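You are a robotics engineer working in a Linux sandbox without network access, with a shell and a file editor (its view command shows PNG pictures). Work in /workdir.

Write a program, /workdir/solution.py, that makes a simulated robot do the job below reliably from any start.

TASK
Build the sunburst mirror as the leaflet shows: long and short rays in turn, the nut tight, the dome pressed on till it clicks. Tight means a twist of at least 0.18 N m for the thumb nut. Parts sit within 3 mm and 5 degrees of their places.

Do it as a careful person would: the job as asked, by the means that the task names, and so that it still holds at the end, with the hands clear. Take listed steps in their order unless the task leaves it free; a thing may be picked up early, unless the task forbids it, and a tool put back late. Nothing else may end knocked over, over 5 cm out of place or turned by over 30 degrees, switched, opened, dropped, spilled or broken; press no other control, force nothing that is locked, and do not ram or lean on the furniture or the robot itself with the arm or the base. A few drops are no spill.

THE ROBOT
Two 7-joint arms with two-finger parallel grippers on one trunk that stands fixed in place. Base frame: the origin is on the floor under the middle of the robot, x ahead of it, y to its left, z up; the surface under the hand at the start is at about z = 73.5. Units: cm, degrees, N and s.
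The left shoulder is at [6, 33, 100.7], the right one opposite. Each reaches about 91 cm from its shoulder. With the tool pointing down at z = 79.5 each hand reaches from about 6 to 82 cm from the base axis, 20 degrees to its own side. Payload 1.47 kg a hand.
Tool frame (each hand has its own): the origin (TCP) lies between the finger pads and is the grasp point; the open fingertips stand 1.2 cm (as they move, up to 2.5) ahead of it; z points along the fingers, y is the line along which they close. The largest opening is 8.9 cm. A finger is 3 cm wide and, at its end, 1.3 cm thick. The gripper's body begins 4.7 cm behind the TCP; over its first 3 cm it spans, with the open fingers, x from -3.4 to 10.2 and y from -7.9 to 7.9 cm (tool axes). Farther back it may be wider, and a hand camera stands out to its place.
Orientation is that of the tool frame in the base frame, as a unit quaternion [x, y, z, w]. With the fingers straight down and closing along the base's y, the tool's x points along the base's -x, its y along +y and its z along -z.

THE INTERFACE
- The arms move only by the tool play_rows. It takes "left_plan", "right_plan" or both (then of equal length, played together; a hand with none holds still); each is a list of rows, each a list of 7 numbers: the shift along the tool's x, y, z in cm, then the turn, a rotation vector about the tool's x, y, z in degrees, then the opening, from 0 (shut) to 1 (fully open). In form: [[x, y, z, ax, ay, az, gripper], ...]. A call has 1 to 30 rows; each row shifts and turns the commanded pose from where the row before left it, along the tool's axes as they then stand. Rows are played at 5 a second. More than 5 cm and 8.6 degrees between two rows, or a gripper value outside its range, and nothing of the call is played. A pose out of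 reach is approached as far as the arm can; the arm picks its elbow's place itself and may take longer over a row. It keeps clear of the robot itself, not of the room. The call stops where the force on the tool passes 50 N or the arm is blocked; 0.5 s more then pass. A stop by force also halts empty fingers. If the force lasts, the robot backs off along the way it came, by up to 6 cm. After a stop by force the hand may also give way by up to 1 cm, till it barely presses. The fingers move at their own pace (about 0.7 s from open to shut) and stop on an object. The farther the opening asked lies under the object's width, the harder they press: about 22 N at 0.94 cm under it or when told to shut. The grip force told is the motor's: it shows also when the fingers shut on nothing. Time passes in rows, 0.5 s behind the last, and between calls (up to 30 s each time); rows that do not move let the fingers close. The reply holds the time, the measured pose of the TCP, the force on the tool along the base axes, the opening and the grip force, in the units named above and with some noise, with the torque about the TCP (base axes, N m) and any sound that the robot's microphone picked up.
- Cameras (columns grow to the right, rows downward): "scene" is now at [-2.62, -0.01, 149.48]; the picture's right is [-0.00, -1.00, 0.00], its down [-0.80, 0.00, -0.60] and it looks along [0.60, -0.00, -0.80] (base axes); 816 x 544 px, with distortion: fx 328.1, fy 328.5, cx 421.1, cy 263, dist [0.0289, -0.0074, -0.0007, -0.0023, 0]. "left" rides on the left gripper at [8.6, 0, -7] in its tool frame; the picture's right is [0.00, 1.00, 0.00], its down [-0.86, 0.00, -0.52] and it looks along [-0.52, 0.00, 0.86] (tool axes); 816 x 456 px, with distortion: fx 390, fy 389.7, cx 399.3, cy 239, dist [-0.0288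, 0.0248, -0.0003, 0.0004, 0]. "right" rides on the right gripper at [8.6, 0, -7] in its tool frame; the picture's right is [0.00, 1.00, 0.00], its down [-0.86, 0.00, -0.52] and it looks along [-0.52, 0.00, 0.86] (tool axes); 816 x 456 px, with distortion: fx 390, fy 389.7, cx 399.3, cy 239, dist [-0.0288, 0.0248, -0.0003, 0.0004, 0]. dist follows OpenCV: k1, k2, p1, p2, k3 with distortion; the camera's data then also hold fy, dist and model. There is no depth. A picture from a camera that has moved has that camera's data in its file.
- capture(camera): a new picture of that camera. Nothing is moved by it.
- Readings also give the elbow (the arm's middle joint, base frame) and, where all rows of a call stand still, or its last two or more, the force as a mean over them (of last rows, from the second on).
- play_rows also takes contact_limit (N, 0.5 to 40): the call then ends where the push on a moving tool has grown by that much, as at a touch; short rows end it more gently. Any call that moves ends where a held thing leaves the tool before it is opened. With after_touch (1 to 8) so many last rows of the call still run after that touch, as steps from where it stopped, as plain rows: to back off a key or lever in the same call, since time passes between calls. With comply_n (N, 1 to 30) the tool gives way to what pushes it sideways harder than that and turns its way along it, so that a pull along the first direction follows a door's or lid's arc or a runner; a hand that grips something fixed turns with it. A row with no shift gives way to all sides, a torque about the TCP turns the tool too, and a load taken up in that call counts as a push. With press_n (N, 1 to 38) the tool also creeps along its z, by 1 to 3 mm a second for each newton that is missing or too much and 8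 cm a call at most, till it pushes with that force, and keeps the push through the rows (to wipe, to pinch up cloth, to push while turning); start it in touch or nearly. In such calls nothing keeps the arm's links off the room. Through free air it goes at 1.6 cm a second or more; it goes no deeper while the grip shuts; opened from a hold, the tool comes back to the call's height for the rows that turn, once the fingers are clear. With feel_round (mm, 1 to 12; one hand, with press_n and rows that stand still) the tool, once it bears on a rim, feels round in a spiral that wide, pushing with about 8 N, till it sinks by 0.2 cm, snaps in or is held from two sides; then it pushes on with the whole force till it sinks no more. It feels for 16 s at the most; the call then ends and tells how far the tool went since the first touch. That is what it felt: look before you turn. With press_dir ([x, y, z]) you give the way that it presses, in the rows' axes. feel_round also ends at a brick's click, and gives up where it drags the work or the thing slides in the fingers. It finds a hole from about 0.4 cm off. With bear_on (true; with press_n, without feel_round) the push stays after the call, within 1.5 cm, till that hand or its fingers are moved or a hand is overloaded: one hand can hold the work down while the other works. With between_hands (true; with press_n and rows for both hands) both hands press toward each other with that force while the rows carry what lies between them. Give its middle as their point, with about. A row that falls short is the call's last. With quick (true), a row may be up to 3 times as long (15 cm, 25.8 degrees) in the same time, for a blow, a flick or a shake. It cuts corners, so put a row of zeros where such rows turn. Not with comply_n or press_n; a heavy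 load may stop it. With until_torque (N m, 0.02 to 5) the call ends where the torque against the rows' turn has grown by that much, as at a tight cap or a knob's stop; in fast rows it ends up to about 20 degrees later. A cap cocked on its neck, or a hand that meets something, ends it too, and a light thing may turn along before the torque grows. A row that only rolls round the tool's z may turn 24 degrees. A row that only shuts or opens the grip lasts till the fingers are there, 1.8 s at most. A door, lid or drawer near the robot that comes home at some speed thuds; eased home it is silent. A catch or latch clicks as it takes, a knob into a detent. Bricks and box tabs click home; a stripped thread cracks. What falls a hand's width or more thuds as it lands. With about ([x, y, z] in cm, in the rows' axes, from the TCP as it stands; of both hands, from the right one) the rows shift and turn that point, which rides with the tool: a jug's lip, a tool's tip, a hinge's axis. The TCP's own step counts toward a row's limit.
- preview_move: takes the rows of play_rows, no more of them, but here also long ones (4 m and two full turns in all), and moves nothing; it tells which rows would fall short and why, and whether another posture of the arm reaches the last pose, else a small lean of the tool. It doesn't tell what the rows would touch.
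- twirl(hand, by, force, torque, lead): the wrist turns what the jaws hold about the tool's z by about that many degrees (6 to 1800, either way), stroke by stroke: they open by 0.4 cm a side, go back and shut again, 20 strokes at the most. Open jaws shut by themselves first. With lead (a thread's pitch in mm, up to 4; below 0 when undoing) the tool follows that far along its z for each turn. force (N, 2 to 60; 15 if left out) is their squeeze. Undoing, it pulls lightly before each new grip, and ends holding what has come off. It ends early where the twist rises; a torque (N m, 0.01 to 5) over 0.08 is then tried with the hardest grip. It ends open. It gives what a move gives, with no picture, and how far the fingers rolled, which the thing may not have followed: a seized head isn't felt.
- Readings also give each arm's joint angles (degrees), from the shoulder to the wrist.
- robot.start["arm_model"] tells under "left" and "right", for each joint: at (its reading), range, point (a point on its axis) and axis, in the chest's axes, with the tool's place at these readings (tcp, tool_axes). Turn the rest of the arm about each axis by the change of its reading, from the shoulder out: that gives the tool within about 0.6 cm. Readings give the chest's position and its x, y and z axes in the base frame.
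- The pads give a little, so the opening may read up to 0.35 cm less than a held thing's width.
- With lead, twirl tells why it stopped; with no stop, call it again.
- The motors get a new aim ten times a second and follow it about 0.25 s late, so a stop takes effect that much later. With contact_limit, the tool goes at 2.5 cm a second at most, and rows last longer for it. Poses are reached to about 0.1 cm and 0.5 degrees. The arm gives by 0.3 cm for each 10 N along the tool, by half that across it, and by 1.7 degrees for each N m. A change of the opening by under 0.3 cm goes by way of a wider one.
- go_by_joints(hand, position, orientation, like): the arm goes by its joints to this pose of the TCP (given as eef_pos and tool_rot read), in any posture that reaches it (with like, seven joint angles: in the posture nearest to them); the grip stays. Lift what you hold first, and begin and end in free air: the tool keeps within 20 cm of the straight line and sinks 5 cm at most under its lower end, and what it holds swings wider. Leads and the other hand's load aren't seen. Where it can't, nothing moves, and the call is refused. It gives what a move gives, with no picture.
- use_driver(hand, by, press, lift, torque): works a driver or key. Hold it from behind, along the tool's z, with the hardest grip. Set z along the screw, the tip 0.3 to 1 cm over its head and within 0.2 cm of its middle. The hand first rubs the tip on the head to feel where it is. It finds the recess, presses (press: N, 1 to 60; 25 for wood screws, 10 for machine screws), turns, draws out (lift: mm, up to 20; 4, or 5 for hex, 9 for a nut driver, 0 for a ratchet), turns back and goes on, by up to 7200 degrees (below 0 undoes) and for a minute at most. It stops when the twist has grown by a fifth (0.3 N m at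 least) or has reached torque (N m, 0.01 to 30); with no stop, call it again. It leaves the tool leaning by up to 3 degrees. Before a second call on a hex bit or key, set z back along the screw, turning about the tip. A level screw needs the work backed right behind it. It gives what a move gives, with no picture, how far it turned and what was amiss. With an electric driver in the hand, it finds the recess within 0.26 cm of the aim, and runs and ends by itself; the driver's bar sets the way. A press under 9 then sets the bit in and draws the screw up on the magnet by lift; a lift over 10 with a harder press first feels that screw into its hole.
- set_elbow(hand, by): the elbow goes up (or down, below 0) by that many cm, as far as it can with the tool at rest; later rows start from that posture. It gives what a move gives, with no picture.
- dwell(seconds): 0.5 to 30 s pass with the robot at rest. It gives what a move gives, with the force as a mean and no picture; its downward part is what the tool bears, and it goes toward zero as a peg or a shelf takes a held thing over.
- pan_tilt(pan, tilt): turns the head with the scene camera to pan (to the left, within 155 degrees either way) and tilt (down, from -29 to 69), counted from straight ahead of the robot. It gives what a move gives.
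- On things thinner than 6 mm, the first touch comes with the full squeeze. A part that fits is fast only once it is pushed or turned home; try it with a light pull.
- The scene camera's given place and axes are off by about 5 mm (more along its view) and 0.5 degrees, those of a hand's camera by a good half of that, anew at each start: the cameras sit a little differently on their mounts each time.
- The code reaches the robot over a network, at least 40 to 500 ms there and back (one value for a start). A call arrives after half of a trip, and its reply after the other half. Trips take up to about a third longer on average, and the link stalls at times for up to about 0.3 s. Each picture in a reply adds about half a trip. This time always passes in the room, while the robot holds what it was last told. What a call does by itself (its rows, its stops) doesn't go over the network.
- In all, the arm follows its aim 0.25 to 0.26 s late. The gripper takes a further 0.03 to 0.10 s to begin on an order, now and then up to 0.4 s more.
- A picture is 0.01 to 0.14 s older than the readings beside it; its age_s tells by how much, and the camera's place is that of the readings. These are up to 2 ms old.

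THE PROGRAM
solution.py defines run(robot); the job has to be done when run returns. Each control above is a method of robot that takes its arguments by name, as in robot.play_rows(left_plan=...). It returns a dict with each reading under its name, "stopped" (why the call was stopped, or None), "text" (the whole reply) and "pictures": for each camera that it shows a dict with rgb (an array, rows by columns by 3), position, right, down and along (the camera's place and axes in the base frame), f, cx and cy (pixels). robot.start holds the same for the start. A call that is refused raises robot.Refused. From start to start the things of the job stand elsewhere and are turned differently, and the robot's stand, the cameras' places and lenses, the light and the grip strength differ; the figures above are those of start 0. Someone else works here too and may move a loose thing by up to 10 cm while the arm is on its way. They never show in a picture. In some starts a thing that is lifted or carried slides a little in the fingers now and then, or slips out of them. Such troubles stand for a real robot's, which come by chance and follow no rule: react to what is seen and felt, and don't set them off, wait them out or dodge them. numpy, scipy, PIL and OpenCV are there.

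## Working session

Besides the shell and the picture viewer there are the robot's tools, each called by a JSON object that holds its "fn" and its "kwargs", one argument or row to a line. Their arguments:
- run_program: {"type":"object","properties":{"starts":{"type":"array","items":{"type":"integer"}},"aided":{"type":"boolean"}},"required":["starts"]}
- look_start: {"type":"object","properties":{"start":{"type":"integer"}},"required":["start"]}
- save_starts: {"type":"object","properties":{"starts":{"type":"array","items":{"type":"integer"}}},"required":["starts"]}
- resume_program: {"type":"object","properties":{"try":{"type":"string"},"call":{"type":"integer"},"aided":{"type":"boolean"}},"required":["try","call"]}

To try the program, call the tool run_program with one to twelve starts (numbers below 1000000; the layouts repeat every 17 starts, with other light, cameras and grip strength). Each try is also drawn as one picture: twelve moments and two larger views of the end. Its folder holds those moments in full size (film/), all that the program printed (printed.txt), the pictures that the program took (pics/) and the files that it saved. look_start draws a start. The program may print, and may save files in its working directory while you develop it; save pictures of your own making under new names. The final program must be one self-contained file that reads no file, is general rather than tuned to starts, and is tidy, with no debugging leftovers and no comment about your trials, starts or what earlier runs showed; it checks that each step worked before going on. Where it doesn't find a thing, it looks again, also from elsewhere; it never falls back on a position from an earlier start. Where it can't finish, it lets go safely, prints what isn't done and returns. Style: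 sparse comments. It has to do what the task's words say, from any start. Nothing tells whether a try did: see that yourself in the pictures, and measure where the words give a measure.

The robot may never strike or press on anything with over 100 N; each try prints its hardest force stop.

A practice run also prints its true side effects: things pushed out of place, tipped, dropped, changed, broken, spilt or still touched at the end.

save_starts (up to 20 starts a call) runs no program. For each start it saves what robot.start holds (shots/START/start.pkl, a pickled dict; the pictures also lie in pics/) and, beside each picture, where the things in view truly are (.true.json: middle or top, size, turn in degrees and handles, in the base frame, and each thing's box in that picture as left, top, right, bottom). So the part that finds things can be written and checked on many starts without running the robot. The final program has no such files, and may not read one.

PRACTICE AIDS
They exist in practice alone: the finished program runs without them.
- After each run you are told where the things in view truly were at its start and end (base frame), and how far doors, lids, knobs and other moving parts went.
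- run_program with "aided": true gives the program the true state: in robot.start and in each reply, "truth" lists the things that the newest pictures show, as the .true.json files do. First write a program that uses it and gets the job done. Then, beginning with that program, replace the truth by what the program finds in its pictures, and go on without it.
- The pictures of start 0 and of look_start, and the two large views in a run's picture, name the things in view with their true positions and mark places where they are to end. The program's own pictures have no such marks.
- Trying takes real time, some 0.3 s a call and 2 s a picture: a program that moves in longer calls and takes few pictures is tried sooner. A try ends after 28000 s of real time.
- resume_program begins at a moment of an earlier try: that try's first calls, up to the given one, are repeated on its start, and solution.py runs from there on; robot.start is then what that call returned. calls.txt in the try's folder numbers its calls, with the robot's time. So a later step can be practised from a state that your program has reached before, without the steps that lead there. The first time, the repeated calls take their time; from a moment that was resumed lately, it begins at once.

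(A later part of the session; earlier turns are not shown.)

```bash
cd /workdir/dev/src; cat a_base.py b_arm.py c_parts.py
```

```text
"""Builds the sunburst mirror. Units: cm, degrees, N; positions are in the base frame."""
import itertools
from dataclasses import dataclass, field, replace

import cv2
import numpy as np
from scipy import fft, ndimage
from scipy.optimize import least_squares, linear_sum_assignment
from scipy.spatial.transform import Rotation

TABLE = 73.5
HIGH = 104.0                      # a TCP height that clears everything on the table
FULL_OPENING = 8.9
UP = np.array([0.0, 0.0, 1.0])


class Trouble(Exception):
    """A step did not work out; the scene has to be looked at again."""


def rot(vector):
    return Rotation.from_rotvec(vector, degrees=True).as_matrix()


def rot_z(angle):
    c, s = np.cos(np.radians(angle)), np.sin(np.radians(angle))
    return np.array([[c, -s, 0.0], [s, c, 0.0], [0.0, 0.0, 1.0]])


def unit(angle):
    return np.array([np.cos(np.radians(angle)), np.sin(np.radians(angle))])


def heading(vector):
    return float(np.degrees(np.arctan2(vector[1], vector[0])))


def wrap(angle, period=360.0):
    return (angle + period / 2) % period - period / 2


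def at(xy, z):
    return np.array([xy[0], xy[1], z], float)


def length(vector):
    return float(np.linalg.norm(vector))


def tip_ahead(opening):
    """How far the fingertips stand ahead of the TCP at this opening."""
    return float(np.interp(opening, [0, 0.8, 2.2, 3.6, 4.9, 6.7, 8.9], [2.42, 2.5, 2.53, 2.49, 2.33, 1.96, 1.25]))


# ---------------------------------------------------------------- arms

@dataclass
class Pose:
    """A tool pose: yaw is where the hand camera looks, tilt a rotation vector away from fingers-down."""
    p: np.ndarray
    yaw: float
    tilt: np.ndarray = None

    def __post_init__(self):
        self.p = np.array(self.p, float)
        self.tilt = np.zeros(3) if self.tilt is None else np.array(self.tilt, float)

    @classmethod
    def of(cls, p, axes):
        normal = np.cross(-UP, axes[:, 2])
        tilt = normal / max(length(normal), 1e-9) * np.degrees(np.arctan2(length(normal), -axes[2, 2]))
        return cls(p, heading(-(rot(-tilt) @ axes)[:, 0]), tilt)

    @property
    def axes(self):
        return rot(self.tilt) @ rot_z(self.yaw) @ np.diag([-1.0, 1.0, -1.0])

    def shifted(self, by):
        return Pose(self.p + by, self.yaw, self.tilt)

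    def raised(self, by):
        return self.shifted(by * UP)

    def height(self, z):
        return Pose(at(self.p, z), self.yaw, self.tilt)


def lean(direction, angle):
    """The tilt that swings the fingertips toward a heading."""
    return angle * at(unit(direction - 90), 0)


class Arm:
    WRIST_GAP = 38                # the last joint is kept this far from its dead point
    SPAN = 64.0                   # from the shoulder to the wrist, with the elbow still bent

    def __init__(self, robot, name, readings):
        self.robot, self.name, self.readings = robot, name, readings
        self.side = 1 if name == "left" else -1
        self.shoulder = np.array(readings["chest position"]) + robot.start["arm_model"][name]["point"][0]
        self.park = Pose([30, 46 * self.side, HIGH], 180)
        self.mount = np.zeros(6)
        self.gap = min(self.opening, FULL_OPENING)
        self.aim = self.pose
        self.grip = None
        self.sounds = ""

    @property
    def pose(self):
        axes = Rotation.from_quat(self.readings[self.name + "_tool_rot"]).as_matrix()
        return Pose.of(self.readings[self.name + "_eef_pos"], axes)

    @property
    def opening(self):
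        return self.readings[self.name + "_opening"]

    @property
    def joints(self):
        return self.readings[self.name + "_joint angles"]

    @property
    def heard_click(self):
        return "snap" in self.sounds or "click" in self.sounds

    def azimuth(self, p):
        return heading(p[:2] - self.shoulder[:2])

    def twist(self, pose):
        """The roll of the wrist from its middle position."""
        return (pose.yaw - self.azimuth(pose.p)) % 360 - 180

    def wrist(self, pose):
        return pose.p - 24.7 * pose.axes[:, 2]

    def stretch(self, pose):
        wrist = self.wrist(pose) - self.shoulder
        return length(wrist - 7.6 * rot(pose.tilt) @ at(unit(heading(wrist)), 0))

    def reaches(self, pose, spare=0.0):
        return (abs(self.twist(pose)) < 180 - self.WRIST_GAP and length((self.wrist(pose) - self.shoulder)[:2]) > 19
                and self.stretch(pose) < self.SPAN - spare)

    def forearm(self, pose):
        """Points between the wrist and where the elbow will be."""
        wrist = self.wrist(pose)
        return np.linspace(wrist, 0.35 * wrist + 0.65 * self.shoulder + 22 * UP, 8)

    def call(self, control, **arguments):
        try:
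            reply = getattr(self.robot, control)(**arguments)
        except self.robot.Refused as refusal:
            self.aim = self.pose
            raise Trouble(f"the {self.name} arm refused: {refusal}")
        self.readings.update(reply)
        self.sounds += str(reply.get("heard") or "")
        return reply

    def course(self, start, goal, twist, step):
        """Poses on the straight way to the goal, with the wrist turning through its middle."""
        def between(t):
            p = start.p + t * (goal.p - start.p)
            yaw = self.azimuth(p) + 180 + twist + t * (self.twist(goal) - twist)
            return Pose(p, yaw, start.tilt + t * (goal.tilt - start.tilt))

        fine = np.linspace(0, 1, 13)
        poses = [between(t) for t in fine]
        effort = [max(length(b.p - a.p) / step, (abs(wrap(b.yaw - a.yaw)) + length(b.tilt - a.tilt)) / 7.5)
                  for a, b in zip(poses, poses[1:])]
        effort = np.concatenate([[0], np.cumsum(np.maximum(effort, 1e-6))])
        pace = np.ones(int(np.ceil(effort[-1])))
        if step > 1 and effort[-1] > 0.5:
            pace = np.concatenate([[0.4], pace, [0.4, 0.15]])
        return [between(t) for t in np.interp(np.cumsum(pace) / pace.sum() * effort[-1], effort, fine)]

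    def twist_now(self):
        rough = self.side * self.joints[6]
        return rough + wrap(self.twist(self.aim) - rough)

    def play(self, rows, **options):
        rows = [[float(v) for v in row[:6]] + [float(np.clip(row[6] / FULL_OPENING, 0, 1))] for row in rows]
        for first in range(0, len(rows), 30):
            reply = self.call("play_rows", **{self.name + "_plan": rows[first:first + 30]}, **options)
            if reply["stopped"] or "out of reach" in reply["text"]:
                self.aim = self.pose
                return reply["stopped"] or "out of reach"
        return None

    def follow(self, poses, **options):
        rows = []
        for pose in poses:
            axes = self.aim.axes.T
            turn = Rotation.from_matrix(axes @ pose.axes).as_rotvec(degrees=True)
            rows.append([*axes @ (pose.p - self.aim.p), *turn, self.gap])
            self.aim = pose
        return self.play(rows, **options)

    def move(self, *goals, step=4.0, **options):
        """Goes through the goals; returns why it stopped short, if it did."""
        poses, start, twist = [], self.aim, self.twist_now()
        for goal in goals:
            poses += self.course(start, goal, twist, step)
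            start, twist = goal, self.twist(goal)
        return self.follow(poses, **options)

    def go(self, *goals, **options):
        stopped = self.move(*goals, **options)
        if stopped:
            raise Trouble(f"the {self.name} arm was {stopped}")

    def settle(self, goal):
        """Goes to a nearby pose and takes out what the arm falls short by."""
        self.go(goal, step=2.0)
        for _ in range(3):
            pose = self.pose
            shift, turn = goal.p - pose.p, wrap(goal.yaw - pose.yaw)
            if length(shift[:2]) < 0.04 and abs(shift[2]) < 0.1 and abs(turn) < 0.4:
                break
            self.go(Pose(self.aim.p + shift, self.aim.yaw + turn, self.aim.tilt), step=1.0)

    def lower(self, z, limit=3.0, step=0.2):
        """Sinks to a height, or until it touches something; returns whether it did."""
        return bool(self.move(self.aim.raised(z - self.pose.p[2]), step=step, contact_limit=limit))

    def sink(self, z, slack):
        """Sinks to a height, going round in small circles under light pressure where it catches; returns whether it got there."""
        self.lower(z - 0.35, 2.0, 0.12)
        for radius in (0.12, 0.22, 0.3):
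            if self.pose.p[2] < z + slack:
                break
            points = np.vstack([np.zeros(2), ring(radius, 8), (radius, 0), np.zeros(2)])
            self.play([[*step, 0, 0, 0, 0, self.gap] for step in np.diff(points, axis=0)], press_n=2)
            self.aim = self.pose
            note("  stir", radius, self.pose.p[2] - z)
        return self.pose.p[2] < z + slack

    def rise(self, by):
        self.go(self.aim.raised(by), step=2.0)

    def set_gap(self, gap):
        self.gap = gap
        self.play([[0, 0, 0, 0, 0, 0, gap]] * 2)

    def unwind(self, pose):
        """Goes to a pose in free air with the elbow straight above the arm."""
        like = [-self.side * self.azimuth(pose.p), -30, 0, 140, 0, 70, self.side * self.twist(pose)]
        self.call("go_by_joints", hand=self.name, position=pose.p.tolist(), like=[float(v) for v in like],
                  orientation=Rotation.from_matrix(pose.axes).as_quat().tolist())
        self.aim = pose

    def picture(self):
        return View(self.robot.capture(camera=self.name)["pictures"][self.name], self)




# ---------------------------------------------------------------- parts

RAYS = ("long", "short")
NEEDED = {"hub": 1, "long": 6, "short": 6, "bezel": 1, "nut": 1, "dome": 1}
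HEIGHT = {"hub": 1.4, "stud": 2.8, "long": 1.4, "short": 1.4, "bezel": 1.4, "nut": 1.2, "dome": 2.3}
RADIUS = {"hub": 5.55, "stud": 0.45, "bezel": 5.35, "nut": 1.5, "dome": 2.75}
# A ray's place is the point where it is gripped; its profile is (along, half width) from there.
PROFILE = {"long": np.array([(0, 0.49), (2.65, 0.49), (2.65, 0.7), (3.4, 1.05), (8.9, 1.05), (10.85, 0.08)]) - (5.3, 0),
           "short": np.array([(0, 0.49), (2.65, 0.49), (2.65, 0.7), (3.45, 0.83), (5.8, 0.83), (7.75, 0.08)]) - (5.3, 0)}
SEAT_RADIUS = 8.375               # from the stud to the place of a seated ray
SEAT_HEIGHT = {"bezel": 1.4, "nut": 1.8, "dome": 1.85}


def ring(radius, count):
    return radius * unit(np.arange(count) * 360 / count).T


def circle_edges(radius, z, count):
    """Edges are rows of a point, its outward normal and whether the inside is known to be the brighter side."""
    return np.array([[*radius * n, z, *n, 0, 0] for n in ring(1, count)])


def ray_edges(kind):
    rows = [[PROFILE[kind][0, 0], y, 1.4, -1, 0, 0, 0] for y in np.linspace(-0.3, 0.3, 6)]
    for a, b in zip(PROFILE[kind], PROFILE[kind][1:]):
        count = int(length(b - a) / 0.25)
        along = (b - a) / length(b - a)
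        for t, side in itertools.product(range(count), (1, -1)):
            x, y = a + (t + 0.5) / count * (b - a)
            rows.append([x, side * y, 1.4 if y < 0.5 else 1.3, -along[1], side * along[0], 0, 0])
    return np.array(rows)


def moved(edges, p, axes):
    return np.hstack([edges[:, :3] @ axes.T + p, edges[:, 3:6] @ axes.T, edges[:, 6:]])


EDGES = {"long": ray_edges("long"), "short": ray_edges("short"),
         "bezel": np.vstack([circle_edges(5.33, 1.2, 72), circle_edges(1.7, 0.38, 36), circle_edges(0.42, 0.38, 12)]),
         "washer": np.vstack([circle_edges(1.7, 0.38, 32), circle_edges(0.42, 0.38, 16)]),
         "nut": np.vstack([circle_edges(1.27, 1.2, 32), circle_edges(0.42, 1.2, 24)]),
         "dome": circle_edges(2.62, 1.9, 56),
         "slot": np.array([[r, side * 0.54, 1.1, 0, -side, 0, 1] for r in np.linspace(3.4, 5.1, 7) for side in (1, -1)]),
         "wedge": np.array([[5.5, y, 1.1, 1, 0, 0, 1] for y in np.linspace(-0.55, 0.55, 5)])}


@dataclass(eq=False)
class Part:
    kind: str
    xy: np.ndarray
    yaw: float = 0.0
    z: float = TABLE
    score: float = 0.0
    view: object = None                            # where it was last seen
    slots: dict = field(default_factory=dict)      # of the hub: the kind of ray in each filled slot
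    stack: list = field(default_factory=list)      # of the hub: what is on its stud
    roll: int = 0                                  # of a fallen ray: quarter turns that took its top to its left
    tilt: tuple = (0, 0, 0)                        # of a fallen part: a rotation vector

    @property
    def fallen(self):
        return self.roll != 0 or self.z > TABLE + 0.3

    @property
    def height(self):
        return 2 * PROFILE[self.kind][:, 1].max() if self.roll % 2 else HEIGHT[self.kind]

    @property
    def axes(self):
        return rot(self.tilt) @ rot_z(self.yaw) if any(self.tilt) else rot_z(self.yaw)

    def seat(self, kind, slot=None):
        """A part of this kind in its place on the hub."""
        if kind not in RAYS:
            return Part(kind, self.xy, self.yaw, self.z + SEAT_HEIGHT[kind])
        yaw = self.yaw + 30 * slot
        return Part(kind, self.xy + SEAT_RADIUS * unit(yaw), yaw, self.z)

    def pieces(self):
        stud = [Part("stud", self.xy, z=self.z)] * (self.kind == "hub")
        return [self] + stud + [self.seat(kind, slot) for slot, kind in self.slots.items()] + [self.seat(k) for k in self.stack]

    def own_edges(self):
        if self.kind != "hub":
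            return EDGES[self.kind]
        origin, edges = np.zeros(3), []
        for slot, kind in self.slots.items():
            blade = EDGES[kind][EDGES[kind][:, 0] > -2.2][::3]
            edges.append(moved(blade, at(SEAT_RADIUS * unit(30 * slot), 0), rot_z(30 * slot)))
        if self.stack:
            shown = [circle_edges(5.33, 1.2, 96)] + [circle_edges(1.7, 0.38, 64)] * (self.stack == ["bezel"])
            return np.vstack(edges + [moved(np.vstack(shown), SEAT_HEIGHT["bezel"] * UP, np.eye(3))])
        edges += [moved(EDGES["wedge"], origin, rot_z(30 * slot + 15)) for slot in range(12)]
        edges += [moved(EDGES["slot"], origin, rot_z(30 * slot)) for slot in range(12) if slot not in self.slots]
        return np.vstack(edges)

    def edges(self):
        return moved(self.own_edges(), at(self.xy, self.z), self.axes)

    def outline(self):
        if self.kind not in RAYS:
            return self.xy + ring(RADIUS[self.kind], 32)
        half = PROFILE[self.kind]
        return self.xy + np.vstack([half, half[::-1] * (1, -1)]) @ rot_z(self.yaw)[:2, :2].T

    def distance(self, points):
        """From points to the outline; below zero inside."""
        offset = np.asarray(points)[..., :2] - self.xy
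        if self.kind not in RAYS:
            return np.linalg.norm(offset, axis=-1) - RADIUS[self.kind]
        x, y = offset @ unit(self.yaw), abs(offset @ unit(self.yaw + 90))
        along, width = PROFILE[self.kind].T
        beyond, beside = np.maximum(along[0] - x, x - along[-1]), y - np.interp(x, along, width)
        return np.hypot(np.maximum(beyond, 0), np.maximum(beside, 0)) + np.minimum(np.maximum(beyond, beside), 0)

    def gap_to(self, other):
        return float(min(a.distance(b.rim()).min() for a, b in ((self, other), (other, self))))

    def rim(self):
        """Points all along the outline, and the middle."""
        corners = self.outline()
        shares = np.linspace(0, 1, 8 if self.kind in RAYS else 1, endpoint=False)[:, None, None]
        return np.vstack([*(corners + shares * (np.roll(corners, -1, 0) - corners)), self.xy])

    def overlaps(self, other):
        """Whether the two take up much the same place."""
        return length(self.xy - other.xy) < 8 and max(np.mean(a.distance(b.rim()) < 0.6) for a, b in ((self, other), (other, self))) > 0.5
```

```bash
cd /workdir/dev/src; cat d_vision.py e_scene.py
```

```text
# ---------------------------------------------------------------- vision

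SCALE = 5                         # pixels per cm in a view from straight above
LEAST_SCORE = {"hub": 1.15, "long": 1.25, "short": 1.35, "bezel": 1.15, "nut": 1.3, "dome": 1.1}


def sample(image, uv):
    count = uv.size // 2
    rows = np.zeros((count // 512 + 1, 512, 2), np.float32)
    rows.reshape(-1, 2)[:count] = uv.reshape(-1, 2)
    values = cv2.remap(image, rows, None, cv2.INTER_LINEAR)
    return values.reshape(-1, *image.shape[2:])[:count].reshape(uv.shape[:-1] + image.shape[2:])


def finger_corners(gap, side):
    """Corners of a finger and its linkage in the tool frame."""
    tip = tip_ahead(gap)
    levels = ((tip, 0.0, 1.4), (tip - 4.6, 0.0, 2.3), (tip - 6.5, 0.0, 4.2))
    return np.array([[x, side * (gap / 2 + y), z] for z, *ys in levels for y in ys for x in (-1.6, 1.6)])


class View:
    """A picture and the place of its camera. Blueness is counted from that of the table."""

    def __init__(self, picture, arm=None):
        self.picture, self.arm = picture, arm
        self.log = np.log(picture["rgb"].astype(np.float32) + 10)
        self.blue = cv2.GaussianBlur(self.log[..., 2] - self.log[..., 0], (0, 0), 1.0)
        self.blue -= max(np.median(self.blue[self.blue > np.percentile(self.blue, 96) - 0.13]), 0.1)
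        self.open = np.zeros(self.blue.shape, np.uint8)
        self.open[4:-4, 4:-4] = 1
        self.remount(arm.mount if arm else np.zeros(6))
        if arm:
            self.pose = arm.pose
            for side in (1, -1):
                self.paint(self.open, finger_corners(arm.opening, side) @ self.pose.axes.T + self.pose.p, 0)

    def remount(self, mount):
        u, _, v = np.linalg.svd(np.array([self.picture[axis] for axis in ("right", "down", "along")], float))
        self.position = np.array(self.picture["position"]) + mount[:3] @ u @ v
        self.axes = rot(mount[3:]) @ u @ v

    def project(self, points):
        q = (points - self.position) @ self.axes.T
        x, y = (np.clip(q[..., i] / np.maximum(q[..., 2], 0.1), -1.6, 1.6) for i in (0, 1))
        k1, k2, p1, p2, k3 = self.picture["dist"]
        r2 = x * x + y * y
        radial = 1 + r2 * (k1 + r2 * (k2 + r2 * k3))
        u = x * radial + 2 * p1 * x * y + p2 * (r2 + 2 * x * x)
        v = y * radial + 2 * p2 * x * y + p1 * (r2 + 2 * y * y)
        return np.stack([self.picture["f"] * u + self.picture["cx"], self.picture["fy"] * v + self.picture["cy"]], -1)

    def paint(self, image, points, value):
        cv2.fillConvexPoly(image, cv2.convexHull(np.round(self.project(points)).astype(np.int32)), value)

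    def shows(self, points):
        return sample(self.open, self.project(points)) > 0

    def cover(self, image, part, value, margin):
        """Paints a part's silhouette, widened by a margin."""
        outline = part.outline()
        outline = (outline[:, None] + ring(margin, 8)).reshape(-1, 2)
        self.paint(image, np.vstack([np.insert(outline, 2, part.z + z, 1) for z in (0, part.height)]), value)

    def colours(self, part):
        """The blueness at points all over a part's top, as far as they are in sight."""
        points = np.insert(part.xy + 0.6 * (part.outline() - part.xy), 2, part.z + 1.2, 1)
        points = np.vstack([points, (points + np.roll(points, 3, 0)) / 2])
        return sample(self.blue, self.project(points))[self.shows(points)]

    def misses(self, part):
        """Whether there is bare table where the part should be."""
        colours = self.colours(part)
        return len(colours) >= 8 and np.mean(colours > -0.1) > 0.5

    def measure(self, edges, reach):
        """The strongest edge within some pixels of each model edge: its place, its normal and whether it is there."""
        points, normals = edges[:, :3], edges[:, 3:6]
        uv = self.project(points)
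        tangent = self.project(points + 0.01 * np.cross(normals, UP)) - uv
        tangent /= np.maximum(np.linalg.norm(tangent, axis=1, keepdims=True), 1e-9)
        normal = tangent[:, ::-1] * (1, -1)
        normal *= np.sign(((self.project(points + 0.01 * normals) - uv) * normal).sum(1, keepdims=True))
        steps = np.arange(-reach - 1, reach + 1.01, 0.25)
        line = uv[:, None] + steps[:, None] * normal[:, None]
        profile = np.mean([sample(self.log, line + aside * tangent[:, None]) for aside in (-1.5, 0, 1.5)], 0)
        jump = profile[:, :-8] - profile[:, 8:]
        jump = np.where(edges[:, 6:] > 0, jump[..., 0], np.linalg.norm(jump, axis=-1))
        best = np.clip(jump.argmax(1), 1, jump.shape[1] - 2)
        a, b, c = (jump[np.arange(len(best)), best + i] for i in (-1, 0, 1))
        offset = steps[4 + best] + 0.25 * np.clip(0.5 * (a - c) / np.minimum(a - 2 * b + c, -1e-6), -1, 1)
        return uv + offset[:, None] * normal, normal, (b > 0.15) & (sample(self.open, line) > 0).all(1)

    def misfit(self, edges, measured):
        uv, normal, found = measured
        return ((self.project(edges[:, :3]) - uv) * normal).sum(1)[found]

    def fit(self, part, reaches=(7, 5, 3), rises=False):
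        """The part moved onto its edges in the picture, scored by the share of the visible edges that agree."""
        own = part.own_edges()
        turns = part.kind in RAYS or part.kind == "hub"

        def edges(x):
            return moved(own, at(x, x[3] if rises else part.z), rot_z(x[2] if turns else part.yaw))

        def misfit(x):
            return np.append(self.misfit(edges(x), measured), (x - start) * (0.05, 0.05, 0.02, 0.5))

        x = start = np.array([*part.xy, part.yaw, part.z])
        for reach in reaches:
            measured = self.measure(edges(x), reach)
            x = least_squares(misfit, x, loss="cauchy", f_scale=0.7, max_nfev=12).x
        visible = max(self.shows(edges(x)[:, :3]).sum(), 0.35 * len(own))
        agreeing = (abs(self.misfit(edges(x), measured)) < (2.0 if part.slots else 1.3)).sum()
        return replace(part, xy=x[:2], yaw=x[2], z=x[3], score=float(agreeing / visible), view=self)

    def refine(self, rough):
        """Fits a roughly placed part. An uncorrected camera misjudges heights, so the height is then left free."""
        if self.position[2] > TABLE + 25:
            return self.fit(rough, (4, 3))
        if not self.arm.mount.any():
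            return replace(self.fit(rough, (9, 6, 4, 3), rises=True), z=rough.z)
        part = self.fit(rough)
        if part.score < 0.6 and part.kind != "hub":
            raised = self.fit(rough, (12, 8, 5, 3), rises=True)
            if raised.z > rough.z + 0.4 and raised.score > part.score + 0.15:
                return raised
        return part

    def from_above(self, centre, radius, z):
        """Maps of edge direction and of what isn't table, as seen from straight above."""
        steps = (np.arange(4 * int(radius * SCALE)) + 0.5) / (2 * SCALE) - int(radius * SCALE) / SCALE
        x, y = np.meshgrid(centre[0] + steps, centre[1] + steps)
        uv = self.project(np.stack([x, y, np.full_like(x, z)], -1))
        log, blue, seen = (cv2.resize(sample(image, uv), None, fx=0.5, fy=0.5, interpolation=cv2.INTER_AREA)
                           for image in (self.log, self.blue, self.open.astype(np.float32)))
        seen = cv2.erode(seen, np.ones((3, 3))) > 0.99
        dx, dy = cv2.Scharr(log, -1, 1, 0) / 16, cv2.Scharr(log, -1, 0, 1) / 16
        xx, yy, xy = (dx * dx).sum(-1), (dy * dy).sum(-1), (dx * dy).sum(-1)
        table = np.clip(cv2.dilate(cv2.blur(np.where(seen, blue, -1), (5, 5)), np.ones((21, 21))), -0.12, 0.05)
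        thing = np.clip((table - blue - 0.07) / 0.12, 0, 1)
        maps = np.dstack([(xx - yy) / (xx + yy + 0.1), 2 * xy / (xx + yy + 0.1), thing - 0.5]) * seen[..., None]
        return maps.astype(np.float32), centre - (int(radius * SCALE) - 0.5) / SCALE

    def search(self, model, maps, corner, least):
        """Places where a part like the model may lie, best first."""
        span = 180 if model.kind in RAYS else 30 if model.stack else 15 if model.kind == "hub" else 0
        yaws = model.yaw + np.arange(-span, span + 1, 5)
        stencils = [stencil(replace(model, xy=np.zeros(2), yaw=yaw)) for yaw in yaws]
        half = max(len(s) for s in stencils) // 2
        size = [fft.next_fast_len(len(maps) + half, True)] * 2
        spectrum = fft.rfft2(maps.transpose(2, 0, 1), size)
        scores = [fft.irfft2((spectrum * fft.rfft2(s.transpose(2, 0, 1), size).conj()).sum(0), size) for s in stencils]
        scores = np.array([np.roll(score, len(s) // 2, (0, 1))[:len(maps), :len(maps)] for score, s in zip(scores, stencils)])
        best = scores.max(0)
        rows, columns = np.nonzero((best > least) & (best == cv2.dilate(best, np.ones((9, 9)))))
        found = [replace(model, xy=corner + np.array([c, r]) / SCALE, yaw=yaws[scores[:, r, c].argmax()], score=float(best[r, c]))
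                 for r, c in zip(rows, columns)]
        return sorted(found, key=lambda part: -part.score)

    def track(self, parts):
        """Those of these parts that show clearly where they were."""
        near = [part for part in parts if length(at(part.xy, part.z) - self.position) < 25
                and self.shows(part.edges()[:, :3]).mean() > 0.8 and not self.misses(part)]
        return [replace(part, score=part.score + 0.5) for part in map(self.refine, near) if part.score > 0.6]

    def detect(self, models):
        """All parts like the models that lie below the camera, scored by their match and their fit together."""
        height = self.position[2] - TABLE
        maps, corner = self.from_above(self.position[:2] + height * self.axes[2, :2], min(1.2 * height, 34), TABLE + 1.3)
        found = []
        for model in models:
            rivals = []
            for rough in self.search(model, maps, corner, 0.4 if model.kind == "hub" else 0.5)[:12]:
                if any(part.overlaps(rough) for part in rivals if part.score > 1.5):
                    continue
                part = self.refine(rough)
                part.score += rough.score
                colours = self.colours(part)
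                golden = len(colours) > 0 and np.median(colours) < -0.7
                if part.score > LEAST_SCORE[part.kind] and not (golden and part.kind in ("short", "dome")):
                    rivals.append(part)
            found += rivals
        return found


def stencil(part):
    """What the maps of a view from above hold where this part lies, weighted so that a match sums to about one."""
    pieces = part.pieces()
    half = int(SCALE * (max(np.linalg.norm(piece.outline(), axis=1).max() for piece in pieces) + 1.6)) + 1
    steps = np.arange(-half, half + 1) / SCALE
    distance = np.min([piece.distance(np.dstack(np.meshgrid(steps, steps))) for piece in pieces], 0)
    inside, around = distance < -0.1, (distance > 0.6) & (distance < 1.5)
    edges = part.edges()
    doubled = 2 * np.arctan2(edges[:, 4], edges[:, 3])
    image = np.zeros(distance.shape + (2,))
    columns, rows = np.round(edges[:, :2].T * SCALE).astype(int) + half
    np.add.at(image, (rows, columns), np.column_stack([np.cos(doubled), np.sin(doubled)]) / len(edges))
    return 0.5 * np.dstack([image, inside / inside.sum() - around / around.sum()]).astype(np.float32)


def calibrate(views, part):
    """The correction of a hand camera's mount that makes its views of one part agree, and how well they then do."""
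    def edges(x):
        return replace(part, xy=x[6:8], yaw=x[8]).edges()

    def misfit(x, measured):
        model = edges(x)
        for view in views:
            view.remount(x[:6])
        prior = np.concatenate([x[:6], 0.1 * (x[6:] - start[6:])])
        return np.concatenate([view.misfit(model, m) for view, m in zip(views, measured)] + [prior])

    x = start = np.concatenate([views[0].arm.mount, part.xy, [part.yaw]])
    measured = []
    for view in views:
        sighted = max((p for p in view.detect([part]) if p.overlaps(part)), key=lambda p: p.score, default=None)
        if sighted is None:
            return None
        sighted.yaw = part.yaw + wrap(sighted.yaw - part.yaw, 30)
        measured.append(view.measure(sighted.edges(), 3))
    for reach in (4, 3, None):
        x = least_squares(misfit, x, args=(measured,), loss="soft_l1", f_scale=0.5).x
        errors = misfit(x, measured)
        if reach:
            measured = [view.measure(edges(x), reach) for view in views]
    return x[:6] if np.median(abs(errors)) < 0.9 else None


# ---------------------------------------------------------------- the table and what is on it

CELL = 0.5
GRID = np.dstack(np.meshgrid(np.arange(12, 102, CELL), np.arange(-72, 76, CELL), indexing="ij"))
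LEVELS = np.arange(0.5, 29)


def box_points(xs, ys, zs, spacing):
    axes = [np.linspace(low, high, int((high - low) / spacing) + 2) for low, high in (xs, ys, zs)]
    points = np.array(list(itertools.product(*axes)))
    return points[np.any([np.isin(points[:, i], (axis[0], axis[-1])) for i, axis in enumerate(axes)], 0)]


BOXES = np.array([((-3.6, 10.4), (-7.9, 7.9), (-7.7, -4.6)), ((-4.8, 12.3), (-6.5, 6.5), (-14, -7.7)),
                  ((-5.5, 5.5), (-5.5, 5.5), (-29, -14))])
BODY = np.vstack([box_points(*box, 2.5) for box in BOXES])
FINGER = box_points((-1.5, 1.5), (0, 1.3), (-4.5, 0), 0.5)


def finger_points(gap):
    points = FINGER + (0, gap / 2, tip_ahead(gap))
    return np.vstack([points, points * (1, -1, 1)])


def hands_apart(one, other):
    points = (BODY @ other.axes.T + other.p - one.p) @ one.axes
    outside = np.maximum(np.maximum(BOXES[:, None, :, 0] - points, points - BOXES[:, None, :, 1]), 0)
    return float(np.linalg.norm(outside, axis=-1).min())


def lookup(layer, points):
    index = np.round((np.asarray(points)[..., :2] - GRID[0, 0]) / CELL).astype(int)
    return layer[np.clip(index[..., 0], 0, len(layer) - 1), np.clip(index[..., 1], 0, layer.shape[1] - 1)]


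def distance_from(mask):
    return ndimage.distance_transform_edt(~mask) * CELL


class Scene:
    """The job's parts, and the space that other things may take up: all that no picture has shown to be empty."""

    def __init__(self, hub=None):
        self.parts = []
        self.hub_model = hub or Part("hub", np.zeros(2))
        self.solid = np.ones(GRID.shape[:2] + LEVELS.shape, bool)
        self.bare = np.zeros(GRID.shape[:2], bool)
        self.inside = self.height = self.from_things = self.from_tall = None

    def of_kind(self, kind):
        return sorted((part for part in self.parts if part.kind == kind), key=lambda part: -part.score)

    @property
    def hub(self):
        return next(iter(self.of_kind("hub")), None)

    def pieces(self, without=()):
        return [piece for part in self.parts if part not in without for piece in part.pieces()]

    def nearest(self, part, within):
        near = [other for other in self.of_kind(part.kind) if length(other.xy - part.xy) < within]
        return min(near, key=lambda other: length(other.xy - part.xy), default=None)

    def forget(self, part):
        self.parts = [other for other in self.parts if other is not part]

    def find_hub(self, view):
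        """The hub with what is built on it, first looked for where it was."""
        if self.hub:
            if view.shows(self.hub.edges()[:, :3]).mean() < 0.3 or length(self.hub.xy - view.position[:2]) > 16:
                return []
            hub = view.refine(self.hub)
            if hub.score > 0.6:
                return [replace(hub, score=hub.score + 1)]
        return view.detect([self.hub_model])

    def observe(self, *views):
        built = [piece.kind for piece in self.hub_model.pieces()]
        models = [Part(kind, np.zeros(2)) for kind, count in NEEDED.items() if built.count(kind) < count]
        hubs = [hub for view in views if view.arm for hub in self.find_hub(view)]
        if hubs:
            self.set_hub(max(hubs, key=lambda hub: hub.score))
        elif self.hub and any(view.misses(self.hub) for view in views):
            self.forget(self.hub)
        taken = self.hub.pieces() if self.hub else []
        loose = [part for part in self.parts if part.kind != "hub"]
        found = []
        for part in sorted((p for view in views if view.arm for p in view.detect(models) + view.track(loose)), key=lambda p: -p.score):
            if not any(part.overlaps(other) for other in found + taken):
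                found.append(part)
        self.parts = found + [part for part in self.parts if part.kind == "hub" or not (
            any(part.overlaps(other) for other in found) or any(view.misses(part) for view in views))]
        self.carve(views)

    def set_hub(self, hub):
        self.hub_model = hub
        self.parts = [hub] + [part for part in self.parts if part.kind != "hub"]

    def carve(self, views):
        for view in views:
            table = (view.blue > -0.16).astype(np.uint8)
            table = cv2.morphologyEx(table, cv2.MORPH_CLOSE, np.ones((5, 5)))
            empty = table.copy()
            for piece in self.pieces():
                view.cover(empty, piece, 1, 0.7 if view.arm else 2.0)
            empty = cv2.erode(empty, np.ones((5, 5))) * view.open
            x, y, z = np.nonzero(self.solid)
            self.solid[x, y, z] = sample(empty, view.project(np.column_stack([GRID[x, y], TABLE + LEVELS[z]]))) == 0
            self.bare |= sample((view.blue > -0.1) * view.open, view.project(np.insert(GRID, 2, TABLE, 2))) > 0
        patches, _ = ndimage.label(ndimage.binary_opening(self.bare, iterations=3))
        top = np.argwhere(patches == 1 + np.bincount(patches.ravel(), minlength=2)[1:].argmax())
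        if len(top) == 0:
            raise Trouble("the table is not in sight")
        hull = cv2.fillConvexPoly(np.zeros(patches.shape, np.uint8), cv2.convexHull(top[:, ::-1].astype(np.int32)), 1) > 0
        self.inside = distance_from(~hull) - distance_from(hull)
        self.measure_heights()

    def measure_heights(self):
        self.height = np.cumprod(self.solid, 2).sum(2) * (self.inside > 1.5)
        self.height = np.where(self.height > 0, self.height + 0.8, 0)
        things, _ = ndimage.label(self.height > 0)
        for thing in np.unique(things[self.height > 20]):
            # A tall thing with a long straight foot toward the robot is a leaflet, and leans back from it.
            cells = things == thing
            depths = [GRID[cells] @ unit(angle) for angle in range(-35, 36)]
            depth = max((depth - depth.min() for depth in depths), key=lambda depth: np.sum(depth < 1.5))
            if np.sum(depth < 1.5) * CELL ** 2 > 18:
                self.height[cells] = np.minimum(self.height[cells], 2.5 + 2.0 * depth)
        self.from_things, self.from_tall = distance_from(self.height > 0), distance_from(self.height > 7)

    def room(self, pose, gap, without=(), load=None):
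        """How far the fingers and their load stay from the parts; below zero if the hand meets anything."""
        fingers = finger_points(gap) @ pose.axes.T + pose.p
        points = np.vstack([fingers, BODY @ pose.axes.T + pose.p] + ([np.insert(load.rim(), 2, load.z, 1)] if load else []))
        foreign = lookup(self.height, points)
        if np.any((foreign > 0) & (points[:, 2] < TABLE + foreign)):
            return -1.0
        room = 2.0
        for piece in self.pieces(without):
            low = points[points[:, 2] < piece.z + piece.height + length(piece.tilt) / 12 + 0.25]
            if len(low) and length(piece.xy - pose.p[:2]) < 22:
                room = min(room, piece.distance(low).min())
        return float(room)
```

```bash
cd /workdir/dev/src; cat f_plan.py
```

```text
# ---------------------------------------------------------------- planning

@dataclass
class Hold:
    depth: float                  # from the TCP down to the part's underside
    wide: float                   # openings: to come down with, to let go with, asked for and read while holding
    narrow: float
    asked: float
    held: float


HOLD = {"long": Hold(2.78, 3.5, 2.7, 0, 2.1), "short": Hold(2.78, 3.1, 2.25, 0, 1.66),
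        "nut": Hold(2.65, 4.4, 3.9, 0, 2.97), "dome": Hold(3.2, 6.9, 6.25, 0, 5.46),
        "bezel": Hold(2.64, 5.3, 5.3, 7.1, 7.1), "hub": Hold(4.1, 2.8, 2.0, 0, 0.75)}
CARRY = 3.4                       # a load's underside is kept this far above the table
TIP_ANGLE = 50
ELBOW_ROOM = 2.3                  # left between parts, so that the fingers still get at them


@dataclass
class Grip:
    """How a hand holds a part: the tool's yaw against the part's, and the part's place in the tool frame."""
    arm: Arm
    kind: str
    turn: float
    offset: np.ndarray
    opening: float = 0.0

    def pose_for(self, part):
        pose = Pose(at(part.xy, part.z), part.yaw + self.turn)
        return pose.shifted(-pose.axes @ self.offset)

    def part_at(self, pose):
        p = pose.p + pose.axes @ self.offset
        return Part(self.kind, p[:2], pose.yaw - self.turn, p[2])


@dataclass
class Catch:
    """A way to drag a part: the opening before and during the drag, and the headings it works for."""
    arm: Arm
    pose: Pose
    gap: float
    asked: float
    courses: object
    cost: float


class Planner:
    """Chooses grips, places and ways from what is known of the scene."""

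    def __init__(self, arms):
        self.arms = arms
        self.scene = Scene()
        self.failures = []
        self.current = None

    def allows(self, arm, pose, gap, without=(), load=None, room=0.1, spare=0.0):
        return arm.reaches(pose, spare) and self.scene.room(pose, gap, without, load) > room

    def viewpoint(self, arm, pose, gap, height=7.0):
        """A pose from which the camera sees what lies at this one."""
        spots = (pose.shifted(-pose.axes @ (ahead, 0, height)) for ahead in (2.5, 1, 4, -0.5))
        return next((spot for spot in spots if self.allows(arm, spot, gap)), None)

    def approach_gap(self, part, pose):
        hold = HOLD[part.kind]
        gaps = [gap for gap in np.linspace(hold.wide, hold.narrow, 3) if self.scene.room(pose, gap, [part]) > 0.1]
        return max(gaps, key=lambda gap: min(self.scene.room(pose, gap, [part]), (gap - hold.narrow) / 2 + 0.3), default=None)

    def failed(self, arm, pose):
        return sum(name == arm.name and length(p.p - pose.p) < 1.5 and abs(wrap(p.yaw - pose.yaw)) < 20
                   for name, p in self.failures)

    def strain(self, arm, pose):
        """A cost that grows toward the limits of an arm's reach, and where it has failed before."""
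        return (max(length(pose.p[:2] - arm.shoulder[:2]) - 55, 0) / 8 + (arm.twist(pose) / 120) ** 4
                + 3 * self.failed(arm, pose))

    def grips(self, part):
        """The ways to take a part as (cost, grip), the best first."""
        options = []
        turns = (0, 180) if part.kind in RAYS else range(0, 360, 15)
        alongs = {"long": (0.5, -0.5, 1.5, 2.5), "short": (-0.7, 0.1)}.get(part.kind, (0,)) if part.fallen else (0,)
        lifts = (part.height - 0.85,) if part.roll % 2 else (0, 0.3, 0.6) if part.fallen else (0,)
        for arm, turn, along, lift in itertools.product(self.arms, turns, alongs, lifts):
            depth = HOLD[part.kind].depth + max(lift + along * part.axes[2, 0], TABLE - part.z)
            grip = Grip(arm, part.kind, turn, np.array([along * unit(turn)[0], 0, depth]))
            pose = grip.pose_for(part)
            gap = arm.reaches(pose) and self.failed(arm, pose) < 3 and self.approach_gap(part, pose)
            if gap and self.viewpoint(arm, pose, gap):
                options.append((self.strain(arm, pose) + lift + abs(along) / 4 - min(self.scene.room(pose, gap, [part]), 1), grip))
        return sorted(options, key=lambda option: option[0])

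    def free_slots(self, kind):
        slots = self.scene.hub.slots
        first = next(iter(slots), None)
        return [slot for slot in range(12) if slot not in slots
                and (first is None or ((slot - first) % 2 == 0) == (slots[first] == kind))]

    def crowding(self, target, moved_part, gap=ELBOW_ROOM):
        """The loose parts that are too close to a place."""
        return [part for part in self.scene.parts if part.kind != "hub" and part is not moved_part and target.gap_to(part) < gap]

    def fits_slot(self, grip, hub, slot, without):
        pose, gap = grip.pose_for(hub.seat(grip.kind, slot)), HOLD[grip.kind].narrow
        return (self.allows(grip.arm, pose, gap, without, spare=1.0)
                and self.viewpoint(grip.arm, Pose(at(hub.xy, pose.p[2]), pose.yaw), gap, 5.5) is not None)

    def insertion(self, kind, current):
        """The best ray to put in next, its grip and its slot."""
        hub, options = self.scene.hub, []
        for ray in self.scene.of_kind(kind):
            for (cost, grip), slot in itertools.product(self.grips(ray), self.free_slots(kind)):
                pose = grip.pose_for(hub.seat(kind, slot))
                cost += self.strain(grip.arm, pose) + length(ray.xy - hub.xy) / 15 + 2 * (grip.arm is not current)
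                options.append((cost + 0.5 * (grip.turn != 0) + length(ray.xy - pose.p[:2]) / 30, ray, grip, slot))
        options.sort(key=lambda option: option[0])
        return next(((ray, grip, slot) for _, ray, grip, slot in options
                     if self.fits_slot(grip, hub, slot, [hub, ray]) and not self.crowding(hub.seat(kind, slot), ray)), None)

    def reach_map(self, arm):
        return np.linalg.norm(GRID - arm.shoulder[:2], axis=-1)

    def site(self):
        """The nearest place where the finished mirror has room and both hands can work on it, unless the hub is at one."""
        scene, hub = self.scene, self.scene.hub
        reach = np.array([self.reach_map(arm) for arm in self.arms])
        slack = np.min([scene.inside - 12, scene.from_tall - 18, scene.from_things - 15, 62 - reach.max(0), reach.min(0) - 34], 0)
        grips = [Grip(arm, "long", turn, HOLD["long"].depth * UP) for arm in self.arms for turn in (0, 180)]

        def workable(xy):
            return all(any(self.fits_slot(grip, replace(hub, xy=xy), slot, scene.parts) for grip in grips) for slot in range(12))

        if lookup(slack, hub.xy) > min(0, slack.max() - 2) and workable(hub.xy):
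            return None
        cost = (np.linalg.norm(GRID - hub.xy, axis=-1) + 20 * np.maximum(2 - slack, 0))[::3, ::3].ravel()
        sites = GRID[::3, ::3].reshape(-1, 2)[np.argsort(cost)[:100]]
        site = next((xy for xy in sites if workable(xy)), sites[0])
        return site if length(site - hub.xy) > 1.5 else None

    def parking(self, grip, near, site, moved_part=None, shared=False):
        """A free place for a part, off the site, where the hand (or each hand) can take it again either way round."""
        scene, arm = self.scene, grip.arm
        pieces = scene.pieces([moved_part])
        free = np.min([scene.inside, scene.from_things, np.linalg.norm(GRID - site, axis=-1) - 14.5]
                      + [piece.distance(GRID) for piece in pieces], 0)
        reach = self.reach_map(arm)
        cost = np.linalg.norm(GRID - near, axis=-1) + 2 * np.maximum(16 - scene.from_tall, 0)
        cost += 2 * np.maximum(7 - scene.inside, 0) + np.maximum(reach - 58, 0)
        if shared:
            cost += 10 * np.maximum(np.max([self.reach_map(each) for each in self.arms], 0) - 66, 0)
        usable = (free > ELBOW_ROOM + 1) & (reach > 28) & (reach < 66)
        usable[1::2] = usable[:, 1::2] = False
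        for xy in GRID[usable][np.argsort(cost[usable])]:
            azimuth = np.mean([each.azimuth(xy) for each in (self.arms if shared else [arm])])
            for twist in (90, -90, 75, -75, 105, -105) if shared else (90, -90, 60, -60, 120, -120):
                spot = Part(grip.kind, xy, azimuth + 180 + twist - grip.turn)
                pose, gap = grip.pose_for(spot), HOLD[grip.kind].wide
                if (lookup(free, spot.rim()).min() > ELBOW_ROOM + 0.4 and not self.failed(arm, pose)
                        and self.allows(arm, pose, gap, [moved_part], room=0.5) and self.viewpoint(arm, pose, gap)):
                    return spot
        return None

    def tipping(self, grip, near, roll):
        """A free place and the leaning pose that lets a ray, held on its side, fall over onto its underside."""
        arm = grip.arm
        spots = GRID[::4, ::4][(self.scene.inside[::4, ::4] > 7) & (self.scene.from_things[::4, ::4] > 7)]
        for xy in spots[np.argsort(np.linalg.norm(spots - near, axis=1))]:
            if min(piece.distance(xy) for piece in self.scene.pieces()) < 7 or not 42 < length(xy - arm.shoulder[:2]) < 66:
                continue
            for direction in arm.azimuth(xy) + np.array([0, -25, 25, -45, 45]):
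                spot = Part(grip.kind, xy, direction - 90 * roll)
                upright = grip.pose_for(spot)
                pose = Pose(upright.p, upright.yaw, lean(direction, TIP_ANGLE))
                tips = finger_points(grip.opening) @ pose.axes.T
                pose = pose.shifted(at(-3 * unit(direction), TABLE - pose.p[2] - tips[:, 2].min()))
                if (not self.crowding(spot, None) and not self.failed(arm, pose) and self.allows(arm, upright, 4.0)
                        and all(self.allows(arm, pose.shifted(-back * pose.axes[:, 2]), 4.0, room=0.5) for back in (0, 2, 4))):
                    return spot, pose
        return None

    def way(self, arm, goal):
        """Poses that lead round the things on the table to a goal."""
        start, grip = arm.aim, arm.grip
        low = TABLE + CARRY + (grip.offset[2] if grip else 3)
        for z, back in itertools.product((low, TABLE + 14, HIGH), (0, 5, 10, 16)):
            first, last = start.height(max(z, start.p[2], goal.p[2])), goal.height(max(z, goal.p[2], min(start.p[2], TABLE + 14)))
            poses = [first, first.shifted((-back, 0, 0)), last.shifted((-back, 0, 0)), last]
            twists = [arm.twist_now()] + [arm.twist(pose) for pose in poses[1:]]
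            steps = [step for a, b, twist in zip(poses, poses[1:], twists) for step in arm.course(a, b, twist, 2.0)]
            loads = [grip and grip.part_at(step) for step in steps]
            if all(self.scene.room(step, max(arm.gap, arm.opening), load=load) > 0 and length(step.p[:2] - arm.shoulder[:2]) > 20
                   and arm.stretch(step) < arm.SPAN + 1 and (load is None or back == 0 or lookup(self.scene.inside, load.xy) > 2)
                   for step, load in zip(steps, loads)):
                return poses + [goal]
        raise Trouble("no free way")

    def leaning(self, tip, direction, angle, yaw, gap=0.0):
        """The pose of fingers that lean toward a heading, with the middle of their lowest edge at a point."""
        pose = Pose(tip, yaw, lean(direction, angle))
        corners = np.array(list(itertools.product((-1.5, 1.5), (-1.3, 1.3), [tip_ahead(gap)]))) @ pose.axes.T
        return pose.shifted(-corners[corners[:, 2] < corners[:, 2].min() + 0.05].mean(0))

    def catches(self, arm, part):
        """Leaning fingers reach farther, and under overhangs: they pinch the part, hook behind it or press on its top."""
        hold, azimuth = HOLD[part.kind], arm.azimuth(part.xy)
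        middle = part.xy + {"long": 0.3, "short": -0.9}.get(part.kind, 0) * unit(part.yaw)
        for angle in (15, 25, 40):
            def pose(xy, z, gap):
                return self.leaning(at(xy, part.z + z), direction, angle, direction + 180, gap)

            for direction in part.yaw + np.array([0, 180]) if part.kind in RAYS else azimuth + np.arange(-60, 61, 20):
                place = pose(part.xy - 0.4 * unit(direction), hold.depth - tip_ahead(hold.held), hold.held)
                yield Catch(arm, place, hold.wide, hold.asked, range(0, 360, 20), 0)
            for direction in part.yaw + np.array([90, -90]) if part.kind in RAYS else ():
                behind, gap = 1.6 + 1.1 * np.tan(np.radians(angle)), 2.5 if part.kind == "long" else 1.0
                yield Catch(arm, pose(middle + behind * unit(direction), 0.35, gap), gap, gap, direction + np.arange(156, 205, 12), 0.5)
                yield Catch(arm, pose(middle + 0.5 * unit(direction), 1.4, 0), 0, 0, direction + np.arange(120, 241, 30), 12)

    def dragging(self, part):
        """The catch and the shift that bring a part to where it can be taken."""
        scene = self.scene
        free = np.min([scene.inside - 1.5, scene.from_things] + [other.distance(GRID) for other in scene.pieces([part])], 0)
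        rim = part.rim()
        least = min(lookup(free, rim).min() - 0.3, 0.5)

        def lack(shift):
            xy = part.xy + shift
            return (max(min(length(xy - arm.shoulder[:2]) for arm in self.arms) - 66, 0) + max(14 - lookup(scene.from_tall, xy), 0) / 2
                    + max(ELBOW_ROOM + 0.5 - lookup(free, rim + shift).min(), 0))

        options = []
        for catch in (catch for arm in self.arms for catch in self.catches(arm, part)):
            arm, pose, gap = catch.arm, catch.pose, catch.gap
            if (self.failed(arm, pose) > 1 or not all(self.allows(arm, pose.raised(up), gap, [part], spare=0.5) for up in (0, 2.5))
                    or not self.viewpoint(arm, pose, max(gap, 4.0))):
                continue
            for course in catch.courses:
                for distance in range(1, 17):
                    shift = distance * unit(course)
                    if lookup(free, rim + shift).min() < least or not self.allows(arm, pose.shifted(at(shift, 0)), gap, [part]):
                        break
                    if distance >= 3:
                        cost = catch.cost + length(pose.tilt) / 40 + 2 * self.failed(arm, pose) + 0.5 * (arm is not self.current)
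                        options.append((cost + lack(shift) + distance / 10, catch, shift))
        return min(options, key=lambda option: option[0])[1:] if options else None

    def pinning(self, arm, helper):
        """Where the helping hand presses on a long ray, and where the other one begins its turn."""
        hub, options = self.scene.hub, []
        starts = [Pose(at(hub.xy, TABLE + 4.6), arm.azimuth(hub.xy) + 180 + twist) for twist in range(-45, 136, 30)]
        starts = [start for start in starts if arm.reaches(start) and self.swing(arm, start) >= 80]
        slots = [slot for slot, kind in hub.slots.items()
                 if kind == "long" and abs(wrap(hub.yaw + 30 * slot + 180 - helper.azimuth(hub.xy))) < 75]
        for slot, angle, turn in itertools.product(slots, (20, 35, 50), (0, 90, 180, 270)):
            inward = hub.yaw + 30 * slot + 180
            pin = self.leaning(at(hub.xy - 11.5 * unit(inward), TABLE + 1.4), inward, angle, inward + turn)
            if not self.allows(helper, pin, 0, [hub], spare=2):
                continue
            for start in starts:
                hands = min(hands_apart(Pose(start.p, start.yaw - turned), pin) for turned in (0, 25, 50, 75))
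                arms = np.linalg.norm(arm.forearm(start)[:, None] - helper.forearm(pin), axis=-1).min()
                if hands > 1.5 and arms > 14:
                    cost = self.strain(helper, pin) + self.strain(arm, start) + angle / 30 - min(hands, 4) / 2 - min(arms, 24) / 8
                    options.append((cost + max(32 - length(pin.p[:2] - helper.shoulder[:2]), 0) / 4, pin, start))
        return min(options, key=lambda option: option[0])[1:] if options else None

    def swing(self, arm, pose):
        """How far the hand can turn the nut from this pose, up to 200 degrees."""
        for angle in range(20, 201, 20):
            if not self.allows(arm, Pose(pose.p, pose.yaw - angle), HOLD["nut"].wide, [self.scene.hub]):
                return angle - 20
        return 200
```

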